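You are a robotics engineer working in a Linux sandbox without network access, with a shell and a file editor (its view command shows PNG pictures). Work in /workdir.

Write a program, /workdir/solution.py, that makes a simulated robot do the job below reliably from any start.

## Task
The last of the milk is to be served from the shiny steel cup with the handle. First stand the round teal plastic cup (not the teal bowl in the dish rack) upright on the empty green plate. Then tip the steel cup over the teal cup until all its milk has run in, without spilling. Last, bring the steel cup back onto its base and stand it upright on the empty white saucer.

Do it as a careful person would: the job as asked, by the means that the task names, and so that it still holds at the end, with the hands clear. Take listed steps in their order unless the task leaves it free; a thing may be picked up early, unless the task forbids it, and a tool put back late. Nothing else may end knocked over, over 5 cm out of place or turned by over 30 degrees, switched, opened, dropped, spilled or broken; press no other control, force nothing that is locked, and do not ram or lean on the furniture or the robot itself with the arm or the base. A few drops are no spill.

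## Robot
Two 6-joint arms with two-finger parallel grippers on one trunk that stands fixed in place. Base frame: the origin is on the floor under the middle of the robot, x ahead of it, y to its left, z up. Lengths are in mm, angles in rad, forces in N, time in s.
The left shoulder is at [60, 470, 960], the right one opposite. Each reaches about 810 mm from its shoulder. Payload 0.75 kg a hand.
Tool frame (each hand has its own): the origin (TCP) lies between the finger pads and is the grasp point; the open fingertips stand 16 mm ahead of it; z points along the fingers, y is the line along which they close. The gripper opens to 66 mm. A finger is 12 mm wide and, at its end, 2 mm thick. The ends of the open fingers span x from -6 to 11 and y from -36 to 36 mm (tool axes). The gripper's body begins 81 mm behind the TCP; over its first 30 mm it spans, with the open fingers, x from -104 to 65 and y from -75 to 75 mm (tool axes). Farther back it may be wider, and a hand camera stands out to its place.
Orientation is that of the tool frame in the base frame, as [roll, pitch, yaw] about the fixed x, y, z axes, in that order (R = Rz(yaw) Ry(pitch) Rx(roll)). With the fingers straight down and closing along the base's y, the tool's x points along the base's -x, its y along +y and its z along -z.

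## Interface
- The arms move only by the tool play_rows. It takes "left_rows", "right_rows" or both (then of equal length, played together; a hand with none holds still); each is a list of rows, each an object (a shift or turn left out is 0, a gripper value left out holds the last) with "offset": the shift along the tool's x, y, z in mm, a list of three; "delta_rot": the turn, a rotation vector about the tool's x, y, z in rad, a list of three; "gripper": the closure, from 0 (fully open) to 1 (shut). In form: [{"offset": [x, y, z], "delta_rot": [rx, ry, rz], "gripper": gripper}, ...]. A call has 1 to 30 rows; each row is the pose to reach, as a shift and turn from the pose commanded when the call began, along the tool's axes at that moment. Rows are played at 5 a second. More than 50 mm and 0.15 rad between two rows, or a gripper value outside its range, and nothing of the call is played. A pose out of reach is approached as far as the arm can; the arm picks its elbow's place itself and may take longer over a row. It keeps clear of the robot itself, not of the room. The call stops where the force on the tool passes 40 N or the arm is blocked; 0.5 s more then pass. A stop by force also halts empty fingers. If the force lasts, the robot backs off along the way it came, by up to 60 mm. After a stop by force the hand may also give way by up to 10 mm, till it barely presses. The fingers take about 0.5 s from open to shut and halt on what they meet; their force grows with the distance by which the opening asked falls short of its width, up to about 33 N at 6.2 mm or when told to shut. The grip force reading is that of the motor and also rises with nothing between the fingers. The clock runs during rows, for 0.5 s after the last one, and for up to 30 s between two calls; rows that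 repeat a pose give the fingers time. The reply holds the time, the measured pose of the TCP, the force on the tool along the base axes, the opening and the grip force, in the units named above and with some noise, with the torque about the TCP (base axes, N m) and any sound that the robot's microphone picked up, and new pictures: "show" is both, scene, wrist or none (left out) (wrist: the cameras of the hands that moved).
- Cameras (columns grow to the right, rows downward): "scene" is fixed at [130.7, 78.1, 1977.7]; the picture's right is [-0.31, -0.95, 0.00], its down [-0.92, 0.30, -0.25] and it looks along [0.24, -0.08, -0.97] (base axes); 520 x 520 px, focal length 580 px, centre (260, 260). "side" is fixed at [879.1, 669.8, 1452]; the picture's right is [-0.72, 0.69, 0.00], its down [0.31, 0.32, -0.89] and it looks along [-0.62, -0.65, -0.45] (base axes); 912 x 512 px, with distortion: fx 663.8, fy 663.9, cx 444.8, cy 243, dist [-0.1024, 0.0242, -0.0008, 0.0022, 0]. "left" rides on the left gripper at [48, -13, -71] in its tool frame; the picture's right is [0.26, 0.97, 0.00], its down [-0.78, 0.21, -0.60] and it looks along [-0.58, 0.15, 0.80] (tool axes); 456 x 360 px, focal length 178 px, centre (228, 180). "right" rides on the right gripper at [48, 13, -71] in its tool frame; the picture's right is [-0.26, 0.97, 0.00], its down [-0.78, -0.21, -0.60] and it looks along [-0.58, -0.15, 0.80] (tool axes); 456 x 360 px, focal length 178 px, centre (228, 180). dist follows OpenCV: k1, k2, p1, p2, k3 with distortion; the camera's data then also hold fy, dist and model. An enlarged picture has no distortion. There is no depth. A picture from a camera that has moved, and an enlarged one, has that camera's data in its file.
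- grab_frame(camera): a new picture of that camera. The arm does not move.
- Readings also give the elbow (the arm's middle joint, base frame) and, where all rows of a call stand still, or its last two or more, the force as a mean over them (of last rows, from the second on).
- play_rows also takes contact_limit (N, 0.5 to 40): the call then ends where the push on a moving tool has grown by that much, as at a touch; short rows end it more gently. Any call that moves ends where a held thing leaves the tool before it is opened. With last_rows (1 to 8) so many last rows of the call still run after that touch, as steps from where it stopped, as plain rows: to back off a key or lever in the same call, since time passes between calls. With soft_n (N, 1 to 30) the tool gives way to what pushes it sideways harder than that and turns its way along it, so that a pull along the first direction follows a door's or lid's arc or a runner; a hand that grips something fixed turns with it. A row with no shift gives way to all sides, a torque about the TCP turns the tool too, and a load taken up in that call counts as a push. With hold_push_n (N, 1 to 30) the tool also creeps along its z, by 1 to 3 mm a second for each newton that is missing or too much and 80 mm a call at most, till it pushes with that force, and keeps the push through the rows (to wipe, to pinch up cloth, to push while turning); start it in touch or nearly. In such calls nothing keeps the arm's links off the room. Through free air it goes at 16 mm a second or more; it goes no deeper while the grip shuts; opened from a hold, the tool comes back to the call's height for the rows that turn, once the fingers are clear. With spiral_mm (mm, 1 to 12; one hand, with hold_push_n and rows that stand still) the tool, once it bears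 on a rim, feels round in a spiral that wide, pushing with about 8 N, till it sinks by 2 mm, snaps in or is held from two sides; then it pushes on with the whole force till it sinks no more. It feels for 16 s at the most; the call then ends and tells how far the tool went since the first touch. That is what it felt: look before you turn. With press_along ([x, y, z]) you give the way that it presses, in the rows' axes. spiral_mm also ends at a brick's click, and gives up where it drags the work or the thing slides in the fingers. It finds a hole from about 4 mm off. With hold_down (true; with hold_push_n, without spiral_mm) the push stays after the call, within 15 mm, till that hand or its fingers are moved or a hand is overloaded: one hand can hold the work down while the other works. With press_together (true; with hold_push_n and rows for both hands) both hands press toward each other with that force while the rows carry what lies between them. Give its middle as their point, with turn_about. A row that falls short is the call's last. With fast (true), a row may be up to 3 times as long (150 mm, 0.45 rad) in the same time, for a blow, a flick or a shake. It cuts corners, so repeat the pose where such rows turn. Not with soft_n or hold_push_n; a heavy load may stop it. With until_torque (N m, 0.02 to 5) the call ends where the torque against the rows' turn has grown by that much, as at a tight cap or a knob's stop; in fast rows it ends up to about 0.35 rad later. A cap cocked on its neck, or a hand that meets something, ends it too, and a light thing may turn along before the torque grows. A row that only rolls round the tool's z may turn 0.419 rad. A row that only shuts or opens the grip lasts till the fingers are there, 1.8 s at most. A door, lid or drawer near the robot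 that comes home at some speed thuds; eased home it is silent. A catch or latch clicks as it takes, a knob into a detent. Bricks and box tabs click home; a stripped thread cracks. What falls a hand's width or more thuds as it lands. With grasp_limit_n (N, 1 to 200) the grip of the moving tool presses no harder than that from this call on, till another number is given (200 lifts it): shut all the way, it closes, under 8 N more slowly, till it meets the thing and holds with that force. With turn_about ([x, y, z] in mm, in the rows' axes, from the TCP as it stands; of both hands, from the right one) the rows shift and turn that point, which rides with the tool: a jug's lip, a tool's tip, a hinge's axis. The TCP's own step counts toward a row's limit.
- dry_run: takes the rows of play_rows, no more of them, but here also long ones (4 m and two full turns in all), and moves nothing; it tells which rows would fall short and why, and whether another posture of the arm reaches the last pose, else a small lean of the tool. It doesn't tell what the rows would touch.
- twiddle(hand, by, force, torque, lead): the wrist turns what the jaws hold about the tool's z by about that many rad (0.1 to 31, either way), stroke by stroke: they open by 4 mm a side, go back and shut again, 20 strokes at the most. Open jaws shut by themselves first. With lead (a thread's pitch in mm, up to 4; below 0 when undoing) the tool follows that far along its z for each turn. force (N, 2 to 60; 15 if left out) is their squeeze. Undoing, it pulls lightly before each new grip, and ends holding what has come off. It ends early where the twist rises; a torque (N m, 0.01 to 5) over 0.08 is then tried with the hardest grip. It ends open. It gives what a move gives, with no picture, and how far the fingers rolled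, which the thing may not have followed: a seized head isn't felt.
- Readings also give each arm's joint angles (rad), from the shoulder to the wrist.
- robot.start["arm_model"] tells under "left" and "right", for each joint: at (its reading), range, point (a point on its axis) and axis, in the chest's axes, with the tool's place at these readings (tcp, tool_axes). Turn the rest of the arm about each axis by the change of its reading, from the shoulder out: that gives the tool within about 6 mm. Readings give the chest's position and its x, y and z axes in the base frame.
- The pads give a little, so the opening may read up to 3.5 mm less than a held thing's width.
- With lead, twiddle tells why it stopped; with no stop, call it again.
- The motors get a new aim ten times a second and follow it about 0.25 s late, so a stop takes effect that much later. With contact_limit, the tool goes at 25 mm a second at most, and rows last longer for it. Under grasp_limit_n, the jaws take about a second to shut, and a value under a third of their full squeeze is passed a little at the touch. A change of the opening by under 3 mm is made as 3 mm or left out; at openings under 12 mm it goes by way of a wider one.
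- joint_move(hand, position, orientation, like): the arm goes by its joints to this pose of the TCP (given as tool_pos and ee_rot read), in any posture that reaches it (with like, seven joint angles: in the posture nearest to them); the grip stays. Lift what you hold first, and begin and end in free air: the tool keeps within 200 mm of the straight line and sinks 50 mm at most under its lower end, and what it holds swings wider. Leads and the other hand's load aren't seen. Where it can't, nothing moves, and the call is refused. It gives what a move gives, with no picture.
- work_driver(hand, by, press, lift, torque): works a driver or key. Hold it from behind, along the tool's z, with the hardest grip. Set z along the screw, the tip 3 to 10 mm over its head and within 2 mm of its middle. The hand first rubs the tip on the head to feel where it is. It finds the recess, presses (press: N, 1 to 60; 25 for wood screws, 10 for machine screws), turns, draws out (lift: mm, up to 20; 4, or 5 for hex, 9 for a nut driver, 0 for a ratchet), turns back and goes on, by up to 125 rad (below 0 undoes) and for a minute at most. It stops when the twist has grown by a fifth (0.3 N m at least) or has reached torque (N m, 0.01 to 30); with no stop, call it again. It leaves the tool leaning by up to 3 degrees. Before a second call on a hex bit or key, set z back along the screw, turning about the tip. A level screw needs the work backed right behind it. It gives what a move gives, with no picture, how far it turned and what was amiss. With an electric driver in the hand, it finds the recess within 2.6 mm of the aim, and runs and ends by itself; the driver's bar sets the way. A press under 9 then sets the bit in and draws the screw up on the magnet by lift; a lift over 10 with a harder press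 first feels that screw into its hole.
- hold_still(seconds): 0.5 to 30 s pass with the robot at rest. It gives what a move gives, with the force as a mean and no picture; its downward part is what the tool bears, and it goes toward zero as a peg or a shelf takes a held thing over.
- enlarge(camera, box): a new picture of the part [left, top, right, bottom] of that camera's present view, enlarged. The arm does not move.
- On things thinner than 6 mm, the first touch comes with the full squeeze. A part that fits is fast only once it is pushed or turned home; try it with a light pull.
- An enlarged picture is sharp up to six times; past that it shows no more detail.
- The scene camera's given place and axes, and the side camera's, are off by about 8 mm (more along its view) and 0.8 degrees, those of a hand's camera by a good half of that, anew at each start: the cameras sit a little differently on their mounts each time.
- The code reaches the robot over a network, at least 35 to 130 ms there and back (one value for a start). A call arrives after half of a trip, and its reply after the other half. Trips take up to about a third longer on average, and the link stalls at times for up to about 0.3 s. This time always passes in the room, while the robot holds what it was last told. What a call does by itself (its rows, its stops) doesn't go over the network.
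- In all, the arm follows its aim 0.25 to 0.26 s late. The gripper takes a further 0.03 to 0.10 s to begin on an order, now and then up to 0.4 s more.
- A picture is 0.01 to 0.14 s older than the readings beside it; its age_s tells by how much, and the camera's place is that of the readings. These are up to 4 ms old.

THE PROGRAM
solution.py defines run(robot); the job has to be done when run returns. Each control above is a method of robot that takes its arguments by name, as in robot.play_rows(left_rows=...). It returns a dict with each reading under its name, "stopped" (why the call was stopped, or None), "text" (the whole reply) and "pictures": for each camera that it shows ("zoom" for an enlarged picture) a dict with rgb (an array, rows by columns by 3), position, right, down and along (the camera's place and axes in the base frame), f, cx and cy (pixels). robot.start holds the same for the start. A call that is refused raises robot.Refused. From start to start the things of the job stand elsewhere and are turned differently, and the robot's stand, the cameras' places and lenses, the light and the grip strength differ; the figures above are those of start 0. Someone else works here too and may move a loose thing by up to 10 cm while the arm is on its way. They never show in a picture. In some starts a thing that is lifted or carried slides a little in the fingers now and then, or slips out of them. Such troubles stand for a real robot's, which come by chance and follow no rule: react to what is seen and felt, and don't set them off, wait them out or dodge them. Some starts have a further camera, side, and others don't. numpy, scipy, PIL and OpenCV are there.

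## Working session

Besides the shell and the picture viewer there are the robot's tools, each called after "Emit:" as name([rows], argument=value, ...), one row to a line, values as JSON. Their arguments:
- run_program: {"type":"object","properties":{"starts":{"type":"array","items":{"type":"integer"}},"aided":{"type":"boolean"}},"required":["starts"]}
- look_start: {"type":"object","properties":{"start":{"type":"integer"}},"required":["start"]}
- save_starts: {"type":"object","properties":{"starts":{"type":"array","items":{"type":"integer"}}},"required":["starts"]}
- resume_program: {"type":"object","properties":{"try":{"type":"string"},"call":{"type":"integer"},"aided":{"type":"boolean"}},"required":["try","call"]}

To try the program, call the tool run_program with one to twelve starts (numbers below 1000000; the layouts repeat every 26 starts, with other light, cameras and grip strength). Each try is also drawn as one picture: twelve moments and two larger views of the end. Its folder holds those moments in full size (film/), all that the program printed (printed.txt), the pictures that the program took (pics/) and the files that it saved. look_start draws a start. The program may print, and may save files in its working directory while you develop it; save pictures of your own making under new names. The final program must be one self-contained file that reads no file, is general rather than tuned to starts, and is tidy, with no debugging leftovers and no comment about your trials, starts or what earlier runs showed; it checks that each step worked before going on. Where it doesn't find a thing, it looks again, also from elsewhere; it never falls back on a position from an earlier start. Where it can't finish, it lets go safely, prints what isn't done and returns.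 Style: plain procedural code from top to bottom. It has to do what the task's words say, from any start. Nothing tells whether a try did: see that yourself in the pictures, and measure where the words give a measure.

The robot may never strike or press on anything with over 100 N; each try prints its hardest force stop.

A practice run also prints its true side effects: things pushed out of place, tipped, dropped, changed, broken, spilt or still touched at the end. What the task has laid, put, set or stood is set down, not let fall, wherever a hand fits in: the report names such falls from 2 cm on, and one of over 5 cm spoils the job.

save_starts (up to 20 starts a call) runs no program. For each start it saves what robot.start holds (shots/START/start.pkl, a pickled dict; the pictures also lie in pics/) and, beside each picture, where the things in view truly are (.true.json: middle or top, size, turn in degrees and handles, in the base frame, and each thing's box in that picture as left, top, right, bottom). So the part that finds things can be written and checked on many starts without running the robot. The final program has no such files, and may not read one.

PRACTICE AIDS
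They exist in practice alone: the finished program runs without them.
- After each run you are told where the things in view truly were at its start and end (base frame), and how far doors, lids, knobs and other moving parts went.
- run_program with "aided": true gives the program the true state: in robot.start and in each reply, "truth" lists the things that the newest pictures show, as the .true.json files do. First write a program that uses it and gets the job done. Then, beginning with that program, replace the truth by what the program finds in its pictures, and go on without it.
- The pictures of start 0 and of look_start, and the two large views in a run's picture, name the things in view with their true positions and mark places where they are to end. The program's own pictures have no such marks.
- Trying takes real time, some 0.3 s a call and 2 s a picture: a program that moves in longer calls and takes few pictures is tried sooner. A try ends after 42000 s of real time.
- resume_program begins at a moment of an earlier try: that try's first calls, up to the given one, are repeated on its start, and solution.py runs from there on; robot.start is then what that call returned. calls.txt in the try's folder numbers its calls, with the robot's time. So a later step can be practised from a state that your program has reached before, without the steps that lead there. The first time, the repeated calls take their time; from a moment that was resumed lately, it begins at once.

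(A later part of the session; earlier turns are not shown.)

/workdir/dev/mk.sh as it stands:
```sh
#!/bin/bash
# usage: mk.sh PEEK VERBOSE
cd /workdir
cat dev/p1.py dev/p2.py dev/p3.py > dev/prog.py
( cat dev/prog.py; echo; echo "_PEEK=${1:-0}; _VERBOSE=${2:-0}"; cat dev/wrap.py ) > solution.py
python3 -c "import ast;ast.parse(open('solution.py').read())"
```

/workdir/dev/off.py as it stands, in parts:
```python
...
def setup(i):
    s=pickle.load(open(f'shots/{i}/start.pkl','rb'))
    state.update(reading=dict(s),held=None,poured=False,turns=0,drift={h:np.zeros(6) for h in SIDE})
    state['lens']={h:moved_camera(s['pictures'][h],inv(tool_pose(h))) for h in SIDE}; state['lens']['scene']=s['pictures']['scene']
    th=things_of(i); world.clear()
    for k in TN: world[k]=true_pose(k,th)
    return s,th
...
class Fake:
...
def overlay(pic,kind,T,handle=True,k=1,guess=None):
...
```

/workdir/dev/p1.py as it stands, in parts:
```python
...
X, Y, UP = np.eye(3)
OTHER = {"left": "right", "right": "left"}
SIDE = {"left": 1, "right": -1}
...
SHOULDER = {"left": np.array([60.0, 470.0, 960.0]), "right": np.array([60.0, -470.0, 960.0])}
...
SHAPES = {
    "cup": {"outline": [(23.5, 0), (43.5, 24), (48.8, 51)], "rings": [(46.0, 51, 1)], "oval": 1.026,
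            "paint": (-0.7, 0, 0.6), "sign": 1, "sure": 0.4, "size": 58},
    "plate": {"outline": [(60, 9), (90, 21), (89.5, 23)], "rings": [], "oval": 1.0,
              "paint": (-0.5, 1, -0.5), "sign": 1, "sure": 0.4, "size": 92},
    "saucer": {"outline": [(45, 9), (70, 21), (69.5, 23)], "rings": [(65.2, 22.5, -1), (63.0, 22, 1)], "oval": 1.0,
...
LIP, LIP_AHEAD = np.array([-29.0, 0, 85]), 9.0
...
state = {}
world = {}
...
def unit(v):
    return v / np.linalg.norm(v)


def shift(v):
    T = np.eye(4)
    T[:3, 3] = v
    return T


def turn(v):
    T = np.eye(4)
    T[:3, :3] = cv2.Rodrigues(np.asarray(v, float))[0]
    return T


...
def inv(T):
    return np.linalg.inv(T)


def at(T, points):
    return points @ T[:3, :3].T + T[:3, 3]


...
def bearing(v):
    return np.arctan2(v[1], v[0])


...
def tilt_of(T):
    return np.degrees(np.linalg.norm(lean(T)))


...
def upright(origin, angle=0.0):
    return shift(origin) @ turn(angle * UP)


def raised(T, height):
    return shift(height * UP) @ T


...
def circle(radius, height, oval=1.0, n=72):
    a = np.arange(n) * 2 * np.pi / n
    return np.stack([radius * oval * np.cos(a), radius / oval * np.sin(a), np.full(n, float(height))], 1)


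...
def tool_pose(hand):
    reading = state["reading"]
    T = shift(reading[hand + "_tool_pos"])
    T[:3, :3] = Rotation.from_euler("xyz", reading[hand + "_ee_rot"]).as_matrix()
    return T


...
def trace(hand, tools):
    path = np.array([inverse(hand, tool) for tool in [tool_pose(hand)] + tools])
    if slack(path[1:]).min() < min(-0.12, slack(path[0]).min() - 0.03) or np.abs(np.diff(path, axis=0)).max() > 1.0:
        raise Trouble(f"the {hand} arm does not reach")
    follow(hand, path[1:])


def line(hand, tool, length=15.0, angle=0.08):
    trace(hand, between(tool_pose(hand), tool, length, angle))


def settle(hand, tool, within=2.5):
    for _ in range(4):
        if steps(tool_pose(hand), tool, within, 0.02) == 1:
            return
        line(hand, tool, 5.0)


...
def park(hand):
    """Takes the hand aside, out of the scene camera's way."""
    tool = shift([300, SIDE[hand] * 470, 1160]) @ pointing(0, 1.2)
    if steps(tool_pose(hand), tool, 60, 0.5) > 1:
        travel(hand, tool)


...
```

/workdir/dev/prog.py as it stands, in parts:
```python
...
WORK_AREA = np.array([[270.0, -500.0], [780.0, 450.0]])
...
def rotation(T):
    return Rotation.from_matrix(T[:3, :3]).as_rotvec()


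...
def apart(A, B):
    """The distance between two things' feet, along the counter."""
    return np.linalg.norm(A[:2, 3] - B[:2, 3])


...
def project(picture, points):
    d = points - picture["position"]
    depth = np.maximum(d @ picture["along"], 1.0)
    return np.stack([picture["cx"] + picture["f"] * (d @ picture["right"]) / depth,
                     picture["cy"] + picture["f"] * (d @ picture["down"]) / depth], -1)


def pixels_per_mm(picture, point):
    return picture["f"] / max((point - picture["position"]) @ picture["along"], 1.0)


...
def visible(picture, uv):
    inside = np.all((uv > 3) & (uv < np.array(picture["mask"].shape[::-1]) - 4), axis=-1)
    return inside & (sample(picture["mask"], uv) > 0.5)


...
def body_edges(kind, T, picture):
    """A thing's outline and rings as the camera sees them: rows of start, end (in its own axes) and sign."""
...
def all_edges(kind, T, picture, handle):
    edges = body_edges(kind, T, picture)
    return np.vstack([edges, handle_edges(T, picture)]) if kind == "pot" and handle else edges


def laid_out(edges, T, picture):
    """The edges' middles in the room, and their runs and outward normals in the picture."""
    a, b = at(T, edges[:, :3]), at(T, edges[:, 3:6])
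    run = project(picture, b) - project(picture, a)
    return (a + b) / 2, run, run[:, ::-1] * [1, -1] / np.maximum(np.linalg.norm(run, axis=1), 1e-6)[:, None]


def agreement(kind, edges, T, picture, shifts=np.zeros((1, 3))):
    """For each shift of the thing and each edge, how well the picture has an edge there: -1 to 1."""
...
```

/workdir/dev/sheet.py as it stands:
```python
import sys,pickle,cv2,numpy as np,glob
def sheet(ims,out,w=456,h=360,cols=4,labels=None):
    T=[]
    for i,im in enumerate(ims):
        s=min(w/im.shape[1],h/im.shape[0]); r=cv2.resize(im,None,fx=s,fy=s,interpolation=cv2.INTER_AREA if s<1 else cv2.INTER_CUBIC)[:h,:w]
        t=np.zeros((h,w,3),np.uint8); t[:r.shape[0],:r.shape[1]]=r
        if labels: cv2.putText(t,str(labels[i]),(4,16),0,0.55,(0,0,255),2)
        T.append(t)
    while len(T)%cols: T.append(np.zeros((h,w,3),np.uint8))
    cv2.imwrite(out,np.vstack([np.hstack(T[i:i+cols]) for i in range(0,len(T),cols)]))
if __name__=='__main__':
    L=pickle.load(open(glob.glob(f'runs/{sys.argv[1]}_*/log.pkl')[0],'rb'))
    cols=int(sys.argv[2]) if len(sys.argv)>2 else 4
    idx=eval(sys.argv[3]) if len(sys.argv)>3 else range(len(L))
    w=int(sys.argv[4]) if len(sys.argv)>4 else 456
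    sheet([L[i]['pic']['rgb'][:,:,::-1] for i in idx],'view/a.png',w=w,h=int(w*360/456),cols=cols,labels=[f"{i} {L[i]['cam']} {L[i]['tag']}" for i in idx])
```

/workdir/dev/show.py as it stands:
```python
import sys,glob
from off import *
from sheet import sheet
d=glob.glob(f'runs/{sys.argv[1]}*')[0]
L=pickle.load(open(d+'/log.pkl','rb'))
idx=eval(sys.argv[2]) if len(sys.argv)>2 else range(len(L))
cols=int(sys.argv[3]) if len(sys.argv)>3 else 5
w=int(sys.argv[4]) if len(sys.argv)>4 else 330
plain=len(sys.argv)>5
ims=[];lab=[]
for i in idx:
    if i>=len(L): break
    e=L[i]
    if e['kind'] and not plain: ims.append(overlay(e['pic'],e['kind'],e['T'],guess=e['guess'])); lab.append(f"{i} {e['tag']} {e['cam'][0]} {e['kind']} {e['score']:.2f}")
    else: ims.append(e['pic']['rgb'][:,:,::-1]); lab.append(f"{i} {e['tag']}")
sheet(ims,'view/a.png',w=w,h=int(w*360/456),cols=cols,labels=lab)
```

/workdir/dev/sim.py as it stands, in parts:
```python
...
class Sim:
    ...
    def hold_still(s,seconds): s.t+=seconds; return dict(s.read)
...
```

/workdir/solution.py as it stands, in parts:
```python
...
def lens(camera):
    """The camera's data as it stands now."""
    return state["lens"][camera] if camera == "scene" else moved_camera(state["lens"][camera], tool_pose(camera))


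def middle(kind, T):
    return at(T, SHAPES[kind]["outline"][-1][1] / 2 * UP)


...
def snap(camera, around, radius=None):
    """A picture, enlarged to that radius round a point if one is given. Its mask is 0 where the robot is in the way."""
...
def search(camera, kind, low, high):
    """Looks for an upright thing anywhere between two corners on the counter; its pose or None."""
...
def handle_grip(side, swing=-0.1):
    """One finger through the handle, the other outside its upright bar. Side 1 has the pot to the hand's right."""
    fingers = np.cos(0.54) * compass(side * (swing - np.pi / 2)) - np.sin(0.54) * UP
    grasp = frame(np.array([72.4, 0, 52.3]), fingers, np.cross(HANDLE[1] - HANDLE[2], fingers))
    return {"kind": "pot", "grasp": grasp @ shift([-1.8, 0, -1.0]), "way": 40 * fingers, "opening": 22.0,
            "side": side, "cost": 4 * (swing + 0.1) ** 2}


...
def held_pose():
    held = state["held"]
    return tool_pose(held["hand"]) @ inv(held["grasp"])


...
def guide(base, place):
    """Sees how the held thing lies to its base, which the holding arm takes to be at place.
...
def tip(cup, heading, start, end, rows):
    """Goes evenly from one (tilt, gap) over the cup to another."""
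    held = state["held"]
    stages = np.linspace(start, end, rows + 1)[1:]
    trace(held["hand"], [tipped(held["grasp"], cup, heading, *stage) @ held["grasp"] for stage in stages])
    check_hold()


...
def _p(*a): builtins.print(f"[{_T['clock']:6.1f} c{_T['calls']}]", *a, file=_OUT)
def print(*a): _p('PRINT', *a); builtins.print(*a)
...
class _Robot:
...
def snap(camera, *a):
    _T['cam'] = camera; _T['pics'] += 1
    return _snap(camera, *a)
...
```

```bash
cd /workdir; sed -i 's/"plate": {"outline": \[(60, 9), (90, 21), (89.5, 23)\], "rings": \[\], "oval": 1.0,/"plate": {"outline": [(60, 9), (90, 21), (89.5, 23)], "rings": [(80.3, 22, 1), (84.4, 23, -1)], "oval": 1.0,/' dev/p1.py
cat > dev/e8.py <<'E'

# ---- pour experiment
def tipped2(grasp, cup, heading, tilt, gap, ahead):
    T = turn(-np.radians(tilt) * Y)
    T = turn((heading - bearing((T @ grasp)[:3, 2])) * UP) @ T
    T = shift(cup + ahead * np.cross(UP, T[:3, 1]) - at(T, LIP)) @ T
    radii, heights = np.array(SHAPES["pot"]["outline"]).T
    body = at(T, np.vstack([circle(np.interp(z, heights, radii), z) for z in np.linspace(0, 85, 35)])) - cup
    off = np.maximum(np.abs(np.hypot(body[:, 0], body[:, 1]) - 47) - 5, 0)
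    return raised(T, gap + np.max(51 - 1.0 * off - body[:, 2]))

def run(robot):
    _T['cams'] = {}
    robot = _Robot(robot)
    state.update(robot=robot, reading=robot.start, held=None, retreat=None, watch=None, poured=False, turns=0)
    state["drift"] = {hand: np.zeros(6) for hand in SIDE}
    state['lens'] = {c: dict({k: np.array(v) if isinstance(v, list) else v for k, v in l.items()}, rgb=np.zeros(l['shape'], np.uint8)) for c, l in _S['lens'].items()}
    for k, v in _S['world'].items(): world[k] = upright(v)
    hand = _S['hand']; thing = shift(_S['held'][:3]) @ turn(np.radians(_S['held'][4:] + [0])) @ turn(np.radians(_S['held'][3]) * UP)
    held = state['held'] = dict(handle_grip(_S['side']), hand=hand, grasp=inv(thing) @ tool_pose(hand), level=_S['level'], origin=thing)
    heading = bearing(tool_pose(hand)[:3, 2])
    try:
        cup = guide("cup", world["cup"][:3, 3] + held["level"] * UP)
        for start, end in zip(_POUR, _POUR[1:]):
            stages = np.linspace(start[:3], end[:3], end[3] + 1)[1:]
            tools = [tipped2(held["grasp"], cup, heading, *s) @ held["grasp"] for s in stages]
            trace(hand, tools)
            if end[4]: cup = guide("cup", cup)
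            if end[4] > 1: settle(hand, tipped2(held["grasp"], cup, heading, *end[:3]) @ held["grasp"], 3)
        state["reading"] = robot.hold_still(seconds=3)
        tilt = tilt_of(held_pose())
        tip(cup, heading, (tilt, 5), (tilt, 30), 4)
        tip(cup, heading, (tilt, 30), (0, 34), int(tilt / 6) + 1)
        line(hand, shift(150 * unit((SHOULDER[hand] - cup) * [1, 1, 0]) + 10 * UP) @ tool_pose(hand))
        park(OTHER[hand])
        pic = snap('scene', world['cup'][:3, 3], 115)
        _LOG.append(dict(pic=pic, cam='scene', kind=None, tag='end', truth=_T['truth'], clock=_T['clock']))
    except Exception: _p(traceback.format_exc()); builtins.print('CRASH', traceback.format_exc()[-400:])
    finally: pickle.dump(_LOG, open('log.pkl', 'wb'))
E
cat > dev/mkpour.py <<'E'
import sys,re,subprocess
from off import *
run,pour=sys.argv[1],sys.argv[2]
n=int(run.split('start')[1]); L=open(f'runs/{run}/out.txt').read().split('\n')
setup(n); lens={}
for c,l in state['lens'].items():
    lens[c]={k:(np.asarray(l[k]).tolist()) for k in ('position','right','down','along','f','cx','cy')}; lens[c]['shape']=list(l['rgb'].shape)
num=lambda s:[float(x) for x in re.findall(r'-?\d+\.?\d*',s)]
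cal=[num(l.split('->')[1]) for l in L[:20] if '->' in l][:2]
lens['left']['position'],lens['right']['position']=cal
k=[i for i,l in enumerate(L) if l.endswith('] pour ')][-1]
tk=[l for l in L[:k] if '] take ' in l][-1].split('take ')[1].split()
level=float([l for l in L[:k] if 'level' in l][-1].split('level ')[1].split()[0])
w={}
for l in L[:k]:
    m=re.search(r'(find|search) scene (\w+) \S+ \[(.*?)\]',l)
    if m: w[m[2]]=num(m[3])
cam=np.array(lens['scene']['position'])
for kind,v in w.items():
    v=np.array(v); ray=middle(kind,upright(v))-cam; v=v+ray*(905-v[2])/ray[2]; w[kind]=[float(v[0]),float(v[1]),910. if kind=='cup' else 900.]
j=[i for i in range(k,len(L)) if L[i].endswith('post_watch ')][0]
held=num(L[j-1].split('->')[1].split('opening')[0])
call=int(re.search(r'c(\d+)\]',[l for l in L[j:] if l.endswith('guide ')][0])[1])
S=dict(lens=lens,world=w,hand=tk[0],side=int(tk[2][5:]),level=level,held=held)
subprocess.run(['dev/mk.sh','0','1'])
open('solution.py','a').write(f"\n_S={S!r}\n_POUR={pour}\n"+open('dev/e8.py').read())
print('resume',run,'call',call,S['hand'],S['side'],held,w)
E
cat > dev/drops.py <<'E'
import sys,glob
from off import *
from sheet import sheet
ims=[];lab=[]
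for d in sys.argv[1:]:
    d=glob.glob(f'runs/{d}*')[0]
    L=pickle.load(open(d+'/log.pkl','rb'))
    idx=[i for i,e in enumerate(L) if e['kind']=='cup' and e['tag']=='still_there']
    for i in ([idx[0]]*4+idx)[-5:-1]+[len(L)-1]:
        t=[t for t in L[i]['truth'] or [] if t['name']=='milk pot']
        ims.append(L[i]['pic']['rgb'][:,:,::-1]); lab.append(f"{d[5:]} {i} {t[0]['tilt'] if t else ''}")
sheet(ims,'view/a.png',w=360,h=330,cols=5,labels=lab)
E
OMP_NUM_THREADS=1 python3 dev/mkpour.py 019_start18 "[(0,34,9,0,0),(42,24,9,18,2),(60,6,9,12,2),(70,5,9,8,1),(86,5,9,10,1),(100,5,9,9,1),(112,5,9,8,1),(126,5,9,9,1)]"
```

```text
resume 019_start18 call 91 left -1 [357.1, -59.4, 998.2, 180.0, -0.1, -0.3] {'plate': [370.86332984093724, -58.63713687017812, 900.0], 'saucer': [368.016382938026, 300.5587127008416, 900.0], 'cup': [377.410393840687, -58.14169381107492, 910.0], 'pot': [619.2110579271271, 150.2497118296376, 900.0]}
```

Emit:
resume_program(try="019_start18", call=91, aided=true)

```text
start 18: the program ran to its end; ended at 152 s after 33 calls; force stops 0; side effects: milk pot is still touched; picture: runs/020_start18/film.png
truly, at the start (base frame, mm): plastic cup middle [597.0, -234.0, 925.0], turned -13.0 degrees; bread plate middle [371.0, -68.0, 911.0], turned -12.0 degrees; milk pot middle [607.0, 130.0, 942.0], turned 41.0 degrees; saucer middle [368.0, 294.0, 911.0], turned 12.0 degrees
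truly, at the end (base frame, mm): plastic cup middle [380.0, -64.0, 934.0], turned 10.0 degrees; bread plate middle [371.0, -68.0, 911.0], turned -12.0 degrees; milk pot middle [261.0, 47.0, 1056.0], turned 8.0 degrees; saucer middle [368.0, 294.0, 911.0], turned 12.0 degrees
```

```bash
cd /workdir; OMP_NUM_THREADS=1 python3 dev/drops.py 020_start18; grep -v "^\[.*\]      " runs/020_start18/out.txt | cut -c1-170 | grep -E "pot|place|!!"
```

```text
[   0.0 c1]   #0 guide right pot 0.38 [356.  -55.8 991.1] yaw -179 lean [-2.  -0.6] moved [-1.1  3.6 -6.7] true [354.8 -57.5] foot 997.0 yaw -172 tilt 1
[   0.0 c2]   -> place [376.  -74.1 911.3] held [356.4 -58.5 997.3] yaw -179 lean [-0.8  0.4]
[ 114.9 c4]   #2 guide right pot 0.31 [ 307.7 -103.3 1005.5] yaw -158 lean [-18.6  39.3] moved [-0.8 -2.7  4.7] true [ 322. -101.] foot 980.0 yaw -149 tilt 43
[ 114.9 c5]   -> place [374.6 -73.3 906.1] held [ 307.1 -105.5 1006.3] yaw -157 lean [-17.7  40.1]
[ 119.8 c9]   #4 guide right pot 0.60 [ 302.6 -105.1  993. ] yaw -153 lean [-30.5  52.6] moved [-5.5  6.  -5.8] true [ 333. -101.] foot 965.0 yaw -142 tilt 59
[ 119.8 c10]   -> place [378.5 -80.5 912. ] held [ 305.6 -114.3  999.8] yaw -152 lean [-29.8  53.2]
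[ 124.1 c14]   #6 guide right pot 0.59 [ 313.7 -117.6  997.4] yaw -153 lean [-30.3  58.9] moved [ 6.9 -3.7  4.5] true [ 342. -107.] foot 961.0 yaw -136 tilt 67
[ 124.1 c15]   -> place [374.  -70.3 906.4] held [ 312.2 -116.6  998.1] yaw -152 lean [-29.7  59.5]
[ 127.0 c17]   #8 guide right pot 0.57 [ 308.2 -103.7 1000.5] yaw -156 lean [-35.9  77.8] moved [1.3 4.5 0.9] true [344. -91.] foot 960.0 yaw -97 tilt 86
[ 127.0 c18]   -> place [370.6 -72.1 905.9] held [ 303.4 -104.6 1001. ] yaw -155 lean [-35.9  78.2]
[ 129.7 c20]   #10 guide right pot 0.63 [ 311.5 -102.2 1006.5] yaw -154 lean [-43.8  88.4] moved [ 1.4 -1.5 -2.2] true [350. -86.] foot 953.0 yaw -2 tilt 100
[ 129.7 c21]   -> place [370.7 -71.2 906.9] held [ 306.9 -102.4 1008.1] yaw -152 lean [-44.3  88.5]
[ 132.2 c23]   #12 guide right pot 0.56 [ 319.8  -82.2 1002.8] yaw -160 lean [-41.7 104.8] moved [-0.6 11.9 -9.6] true [362. -79.] foot 943.0 yaw 13 tilt 113
[ 132.2 c24]   -> place [370.  -82.1 917.7] held [ 314.5  -93.1 1015.5] yaw -158 lean [-43.  104.7]
[ 134.8 c26]   #14 guide right pot 0.49 [ 330.8  -89.8 1016.4] yaw -159 lean [-45.9 115.6] moved [-5.3 -4.2  2.8] true [379. -85.] foot 941.0 yaw 14 tilt 125
[ 134.8 c27]   -> place [376.9 -80.4 913.1] held [ 332.6  -99.4 1024.1] yaw -156 lean [-48.2 115.2]
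```

View /workdir/view/a.png

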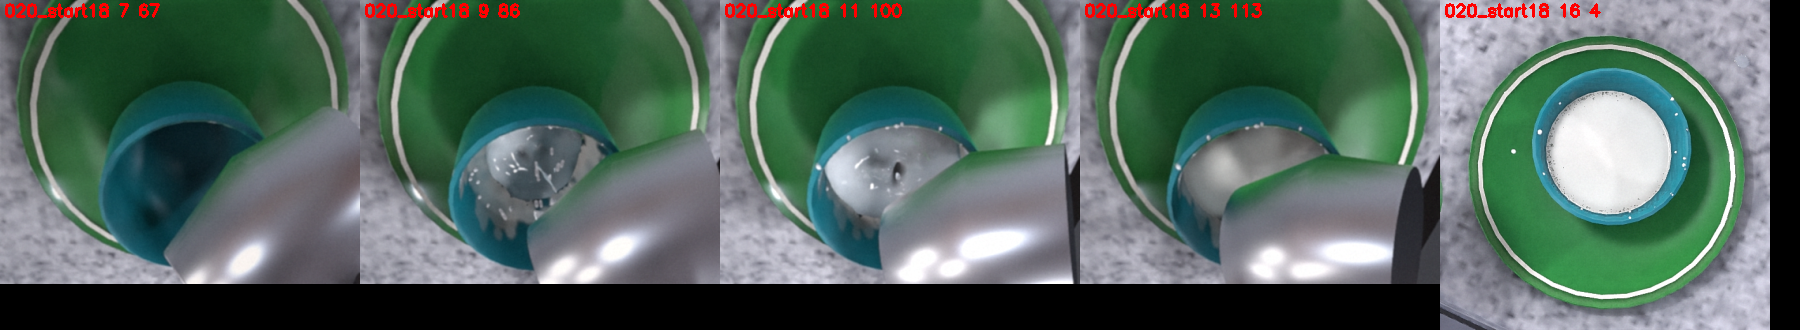

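```bash
cd /workdir; OMP_NUM_THREADS=1 python3 dev/mkpour.py 019_start18 "[(0,34,9,0,0),(42,24,9,18,2),(60,14,9,12,2),(70,14,9,8,1),(86,14,9,10,1),(100,14,9,9,1),(112,14,9,8,1),(126,14,9,9,1)]" | cut -c1-40
```

```text
resume 019_start18 call 91 left -1 [357.
```

Emit:
resume_program(try="019_start18", call=91, aided=true)

```text
start 18: the program ran to its end; ended at 151 s after 32 calls; force stops 0; side effects: milk pot is still touched; picture: runs/021_start18/film.png
truly, at the start (base frame, mm): plastic cup middle [597.0, -234.0, 925.0], turned -13.0 degrees; bread plate middle [371.0, -68.0, 911.0], turned -12.0 degrees; milk pot middle [607.0, 130.0, 942.0], turned 41.0 degrees; saucer middle [368.0, 294.0, 911.0], turned 12.0 degrees
truly, at the end (base frame, mm): plastic cup middle [374.0, -67.0, 934.0], turned 13.0 degrees; bread plate middle [371.0, -68.0, 911.0], turned -12.0 degrees; milk pot middle [254.0, 54.0, 1063.0], turned 4.0 degrees; saucer middle [368.0, 294.0, 911.0], turned 12.0 degrees
```

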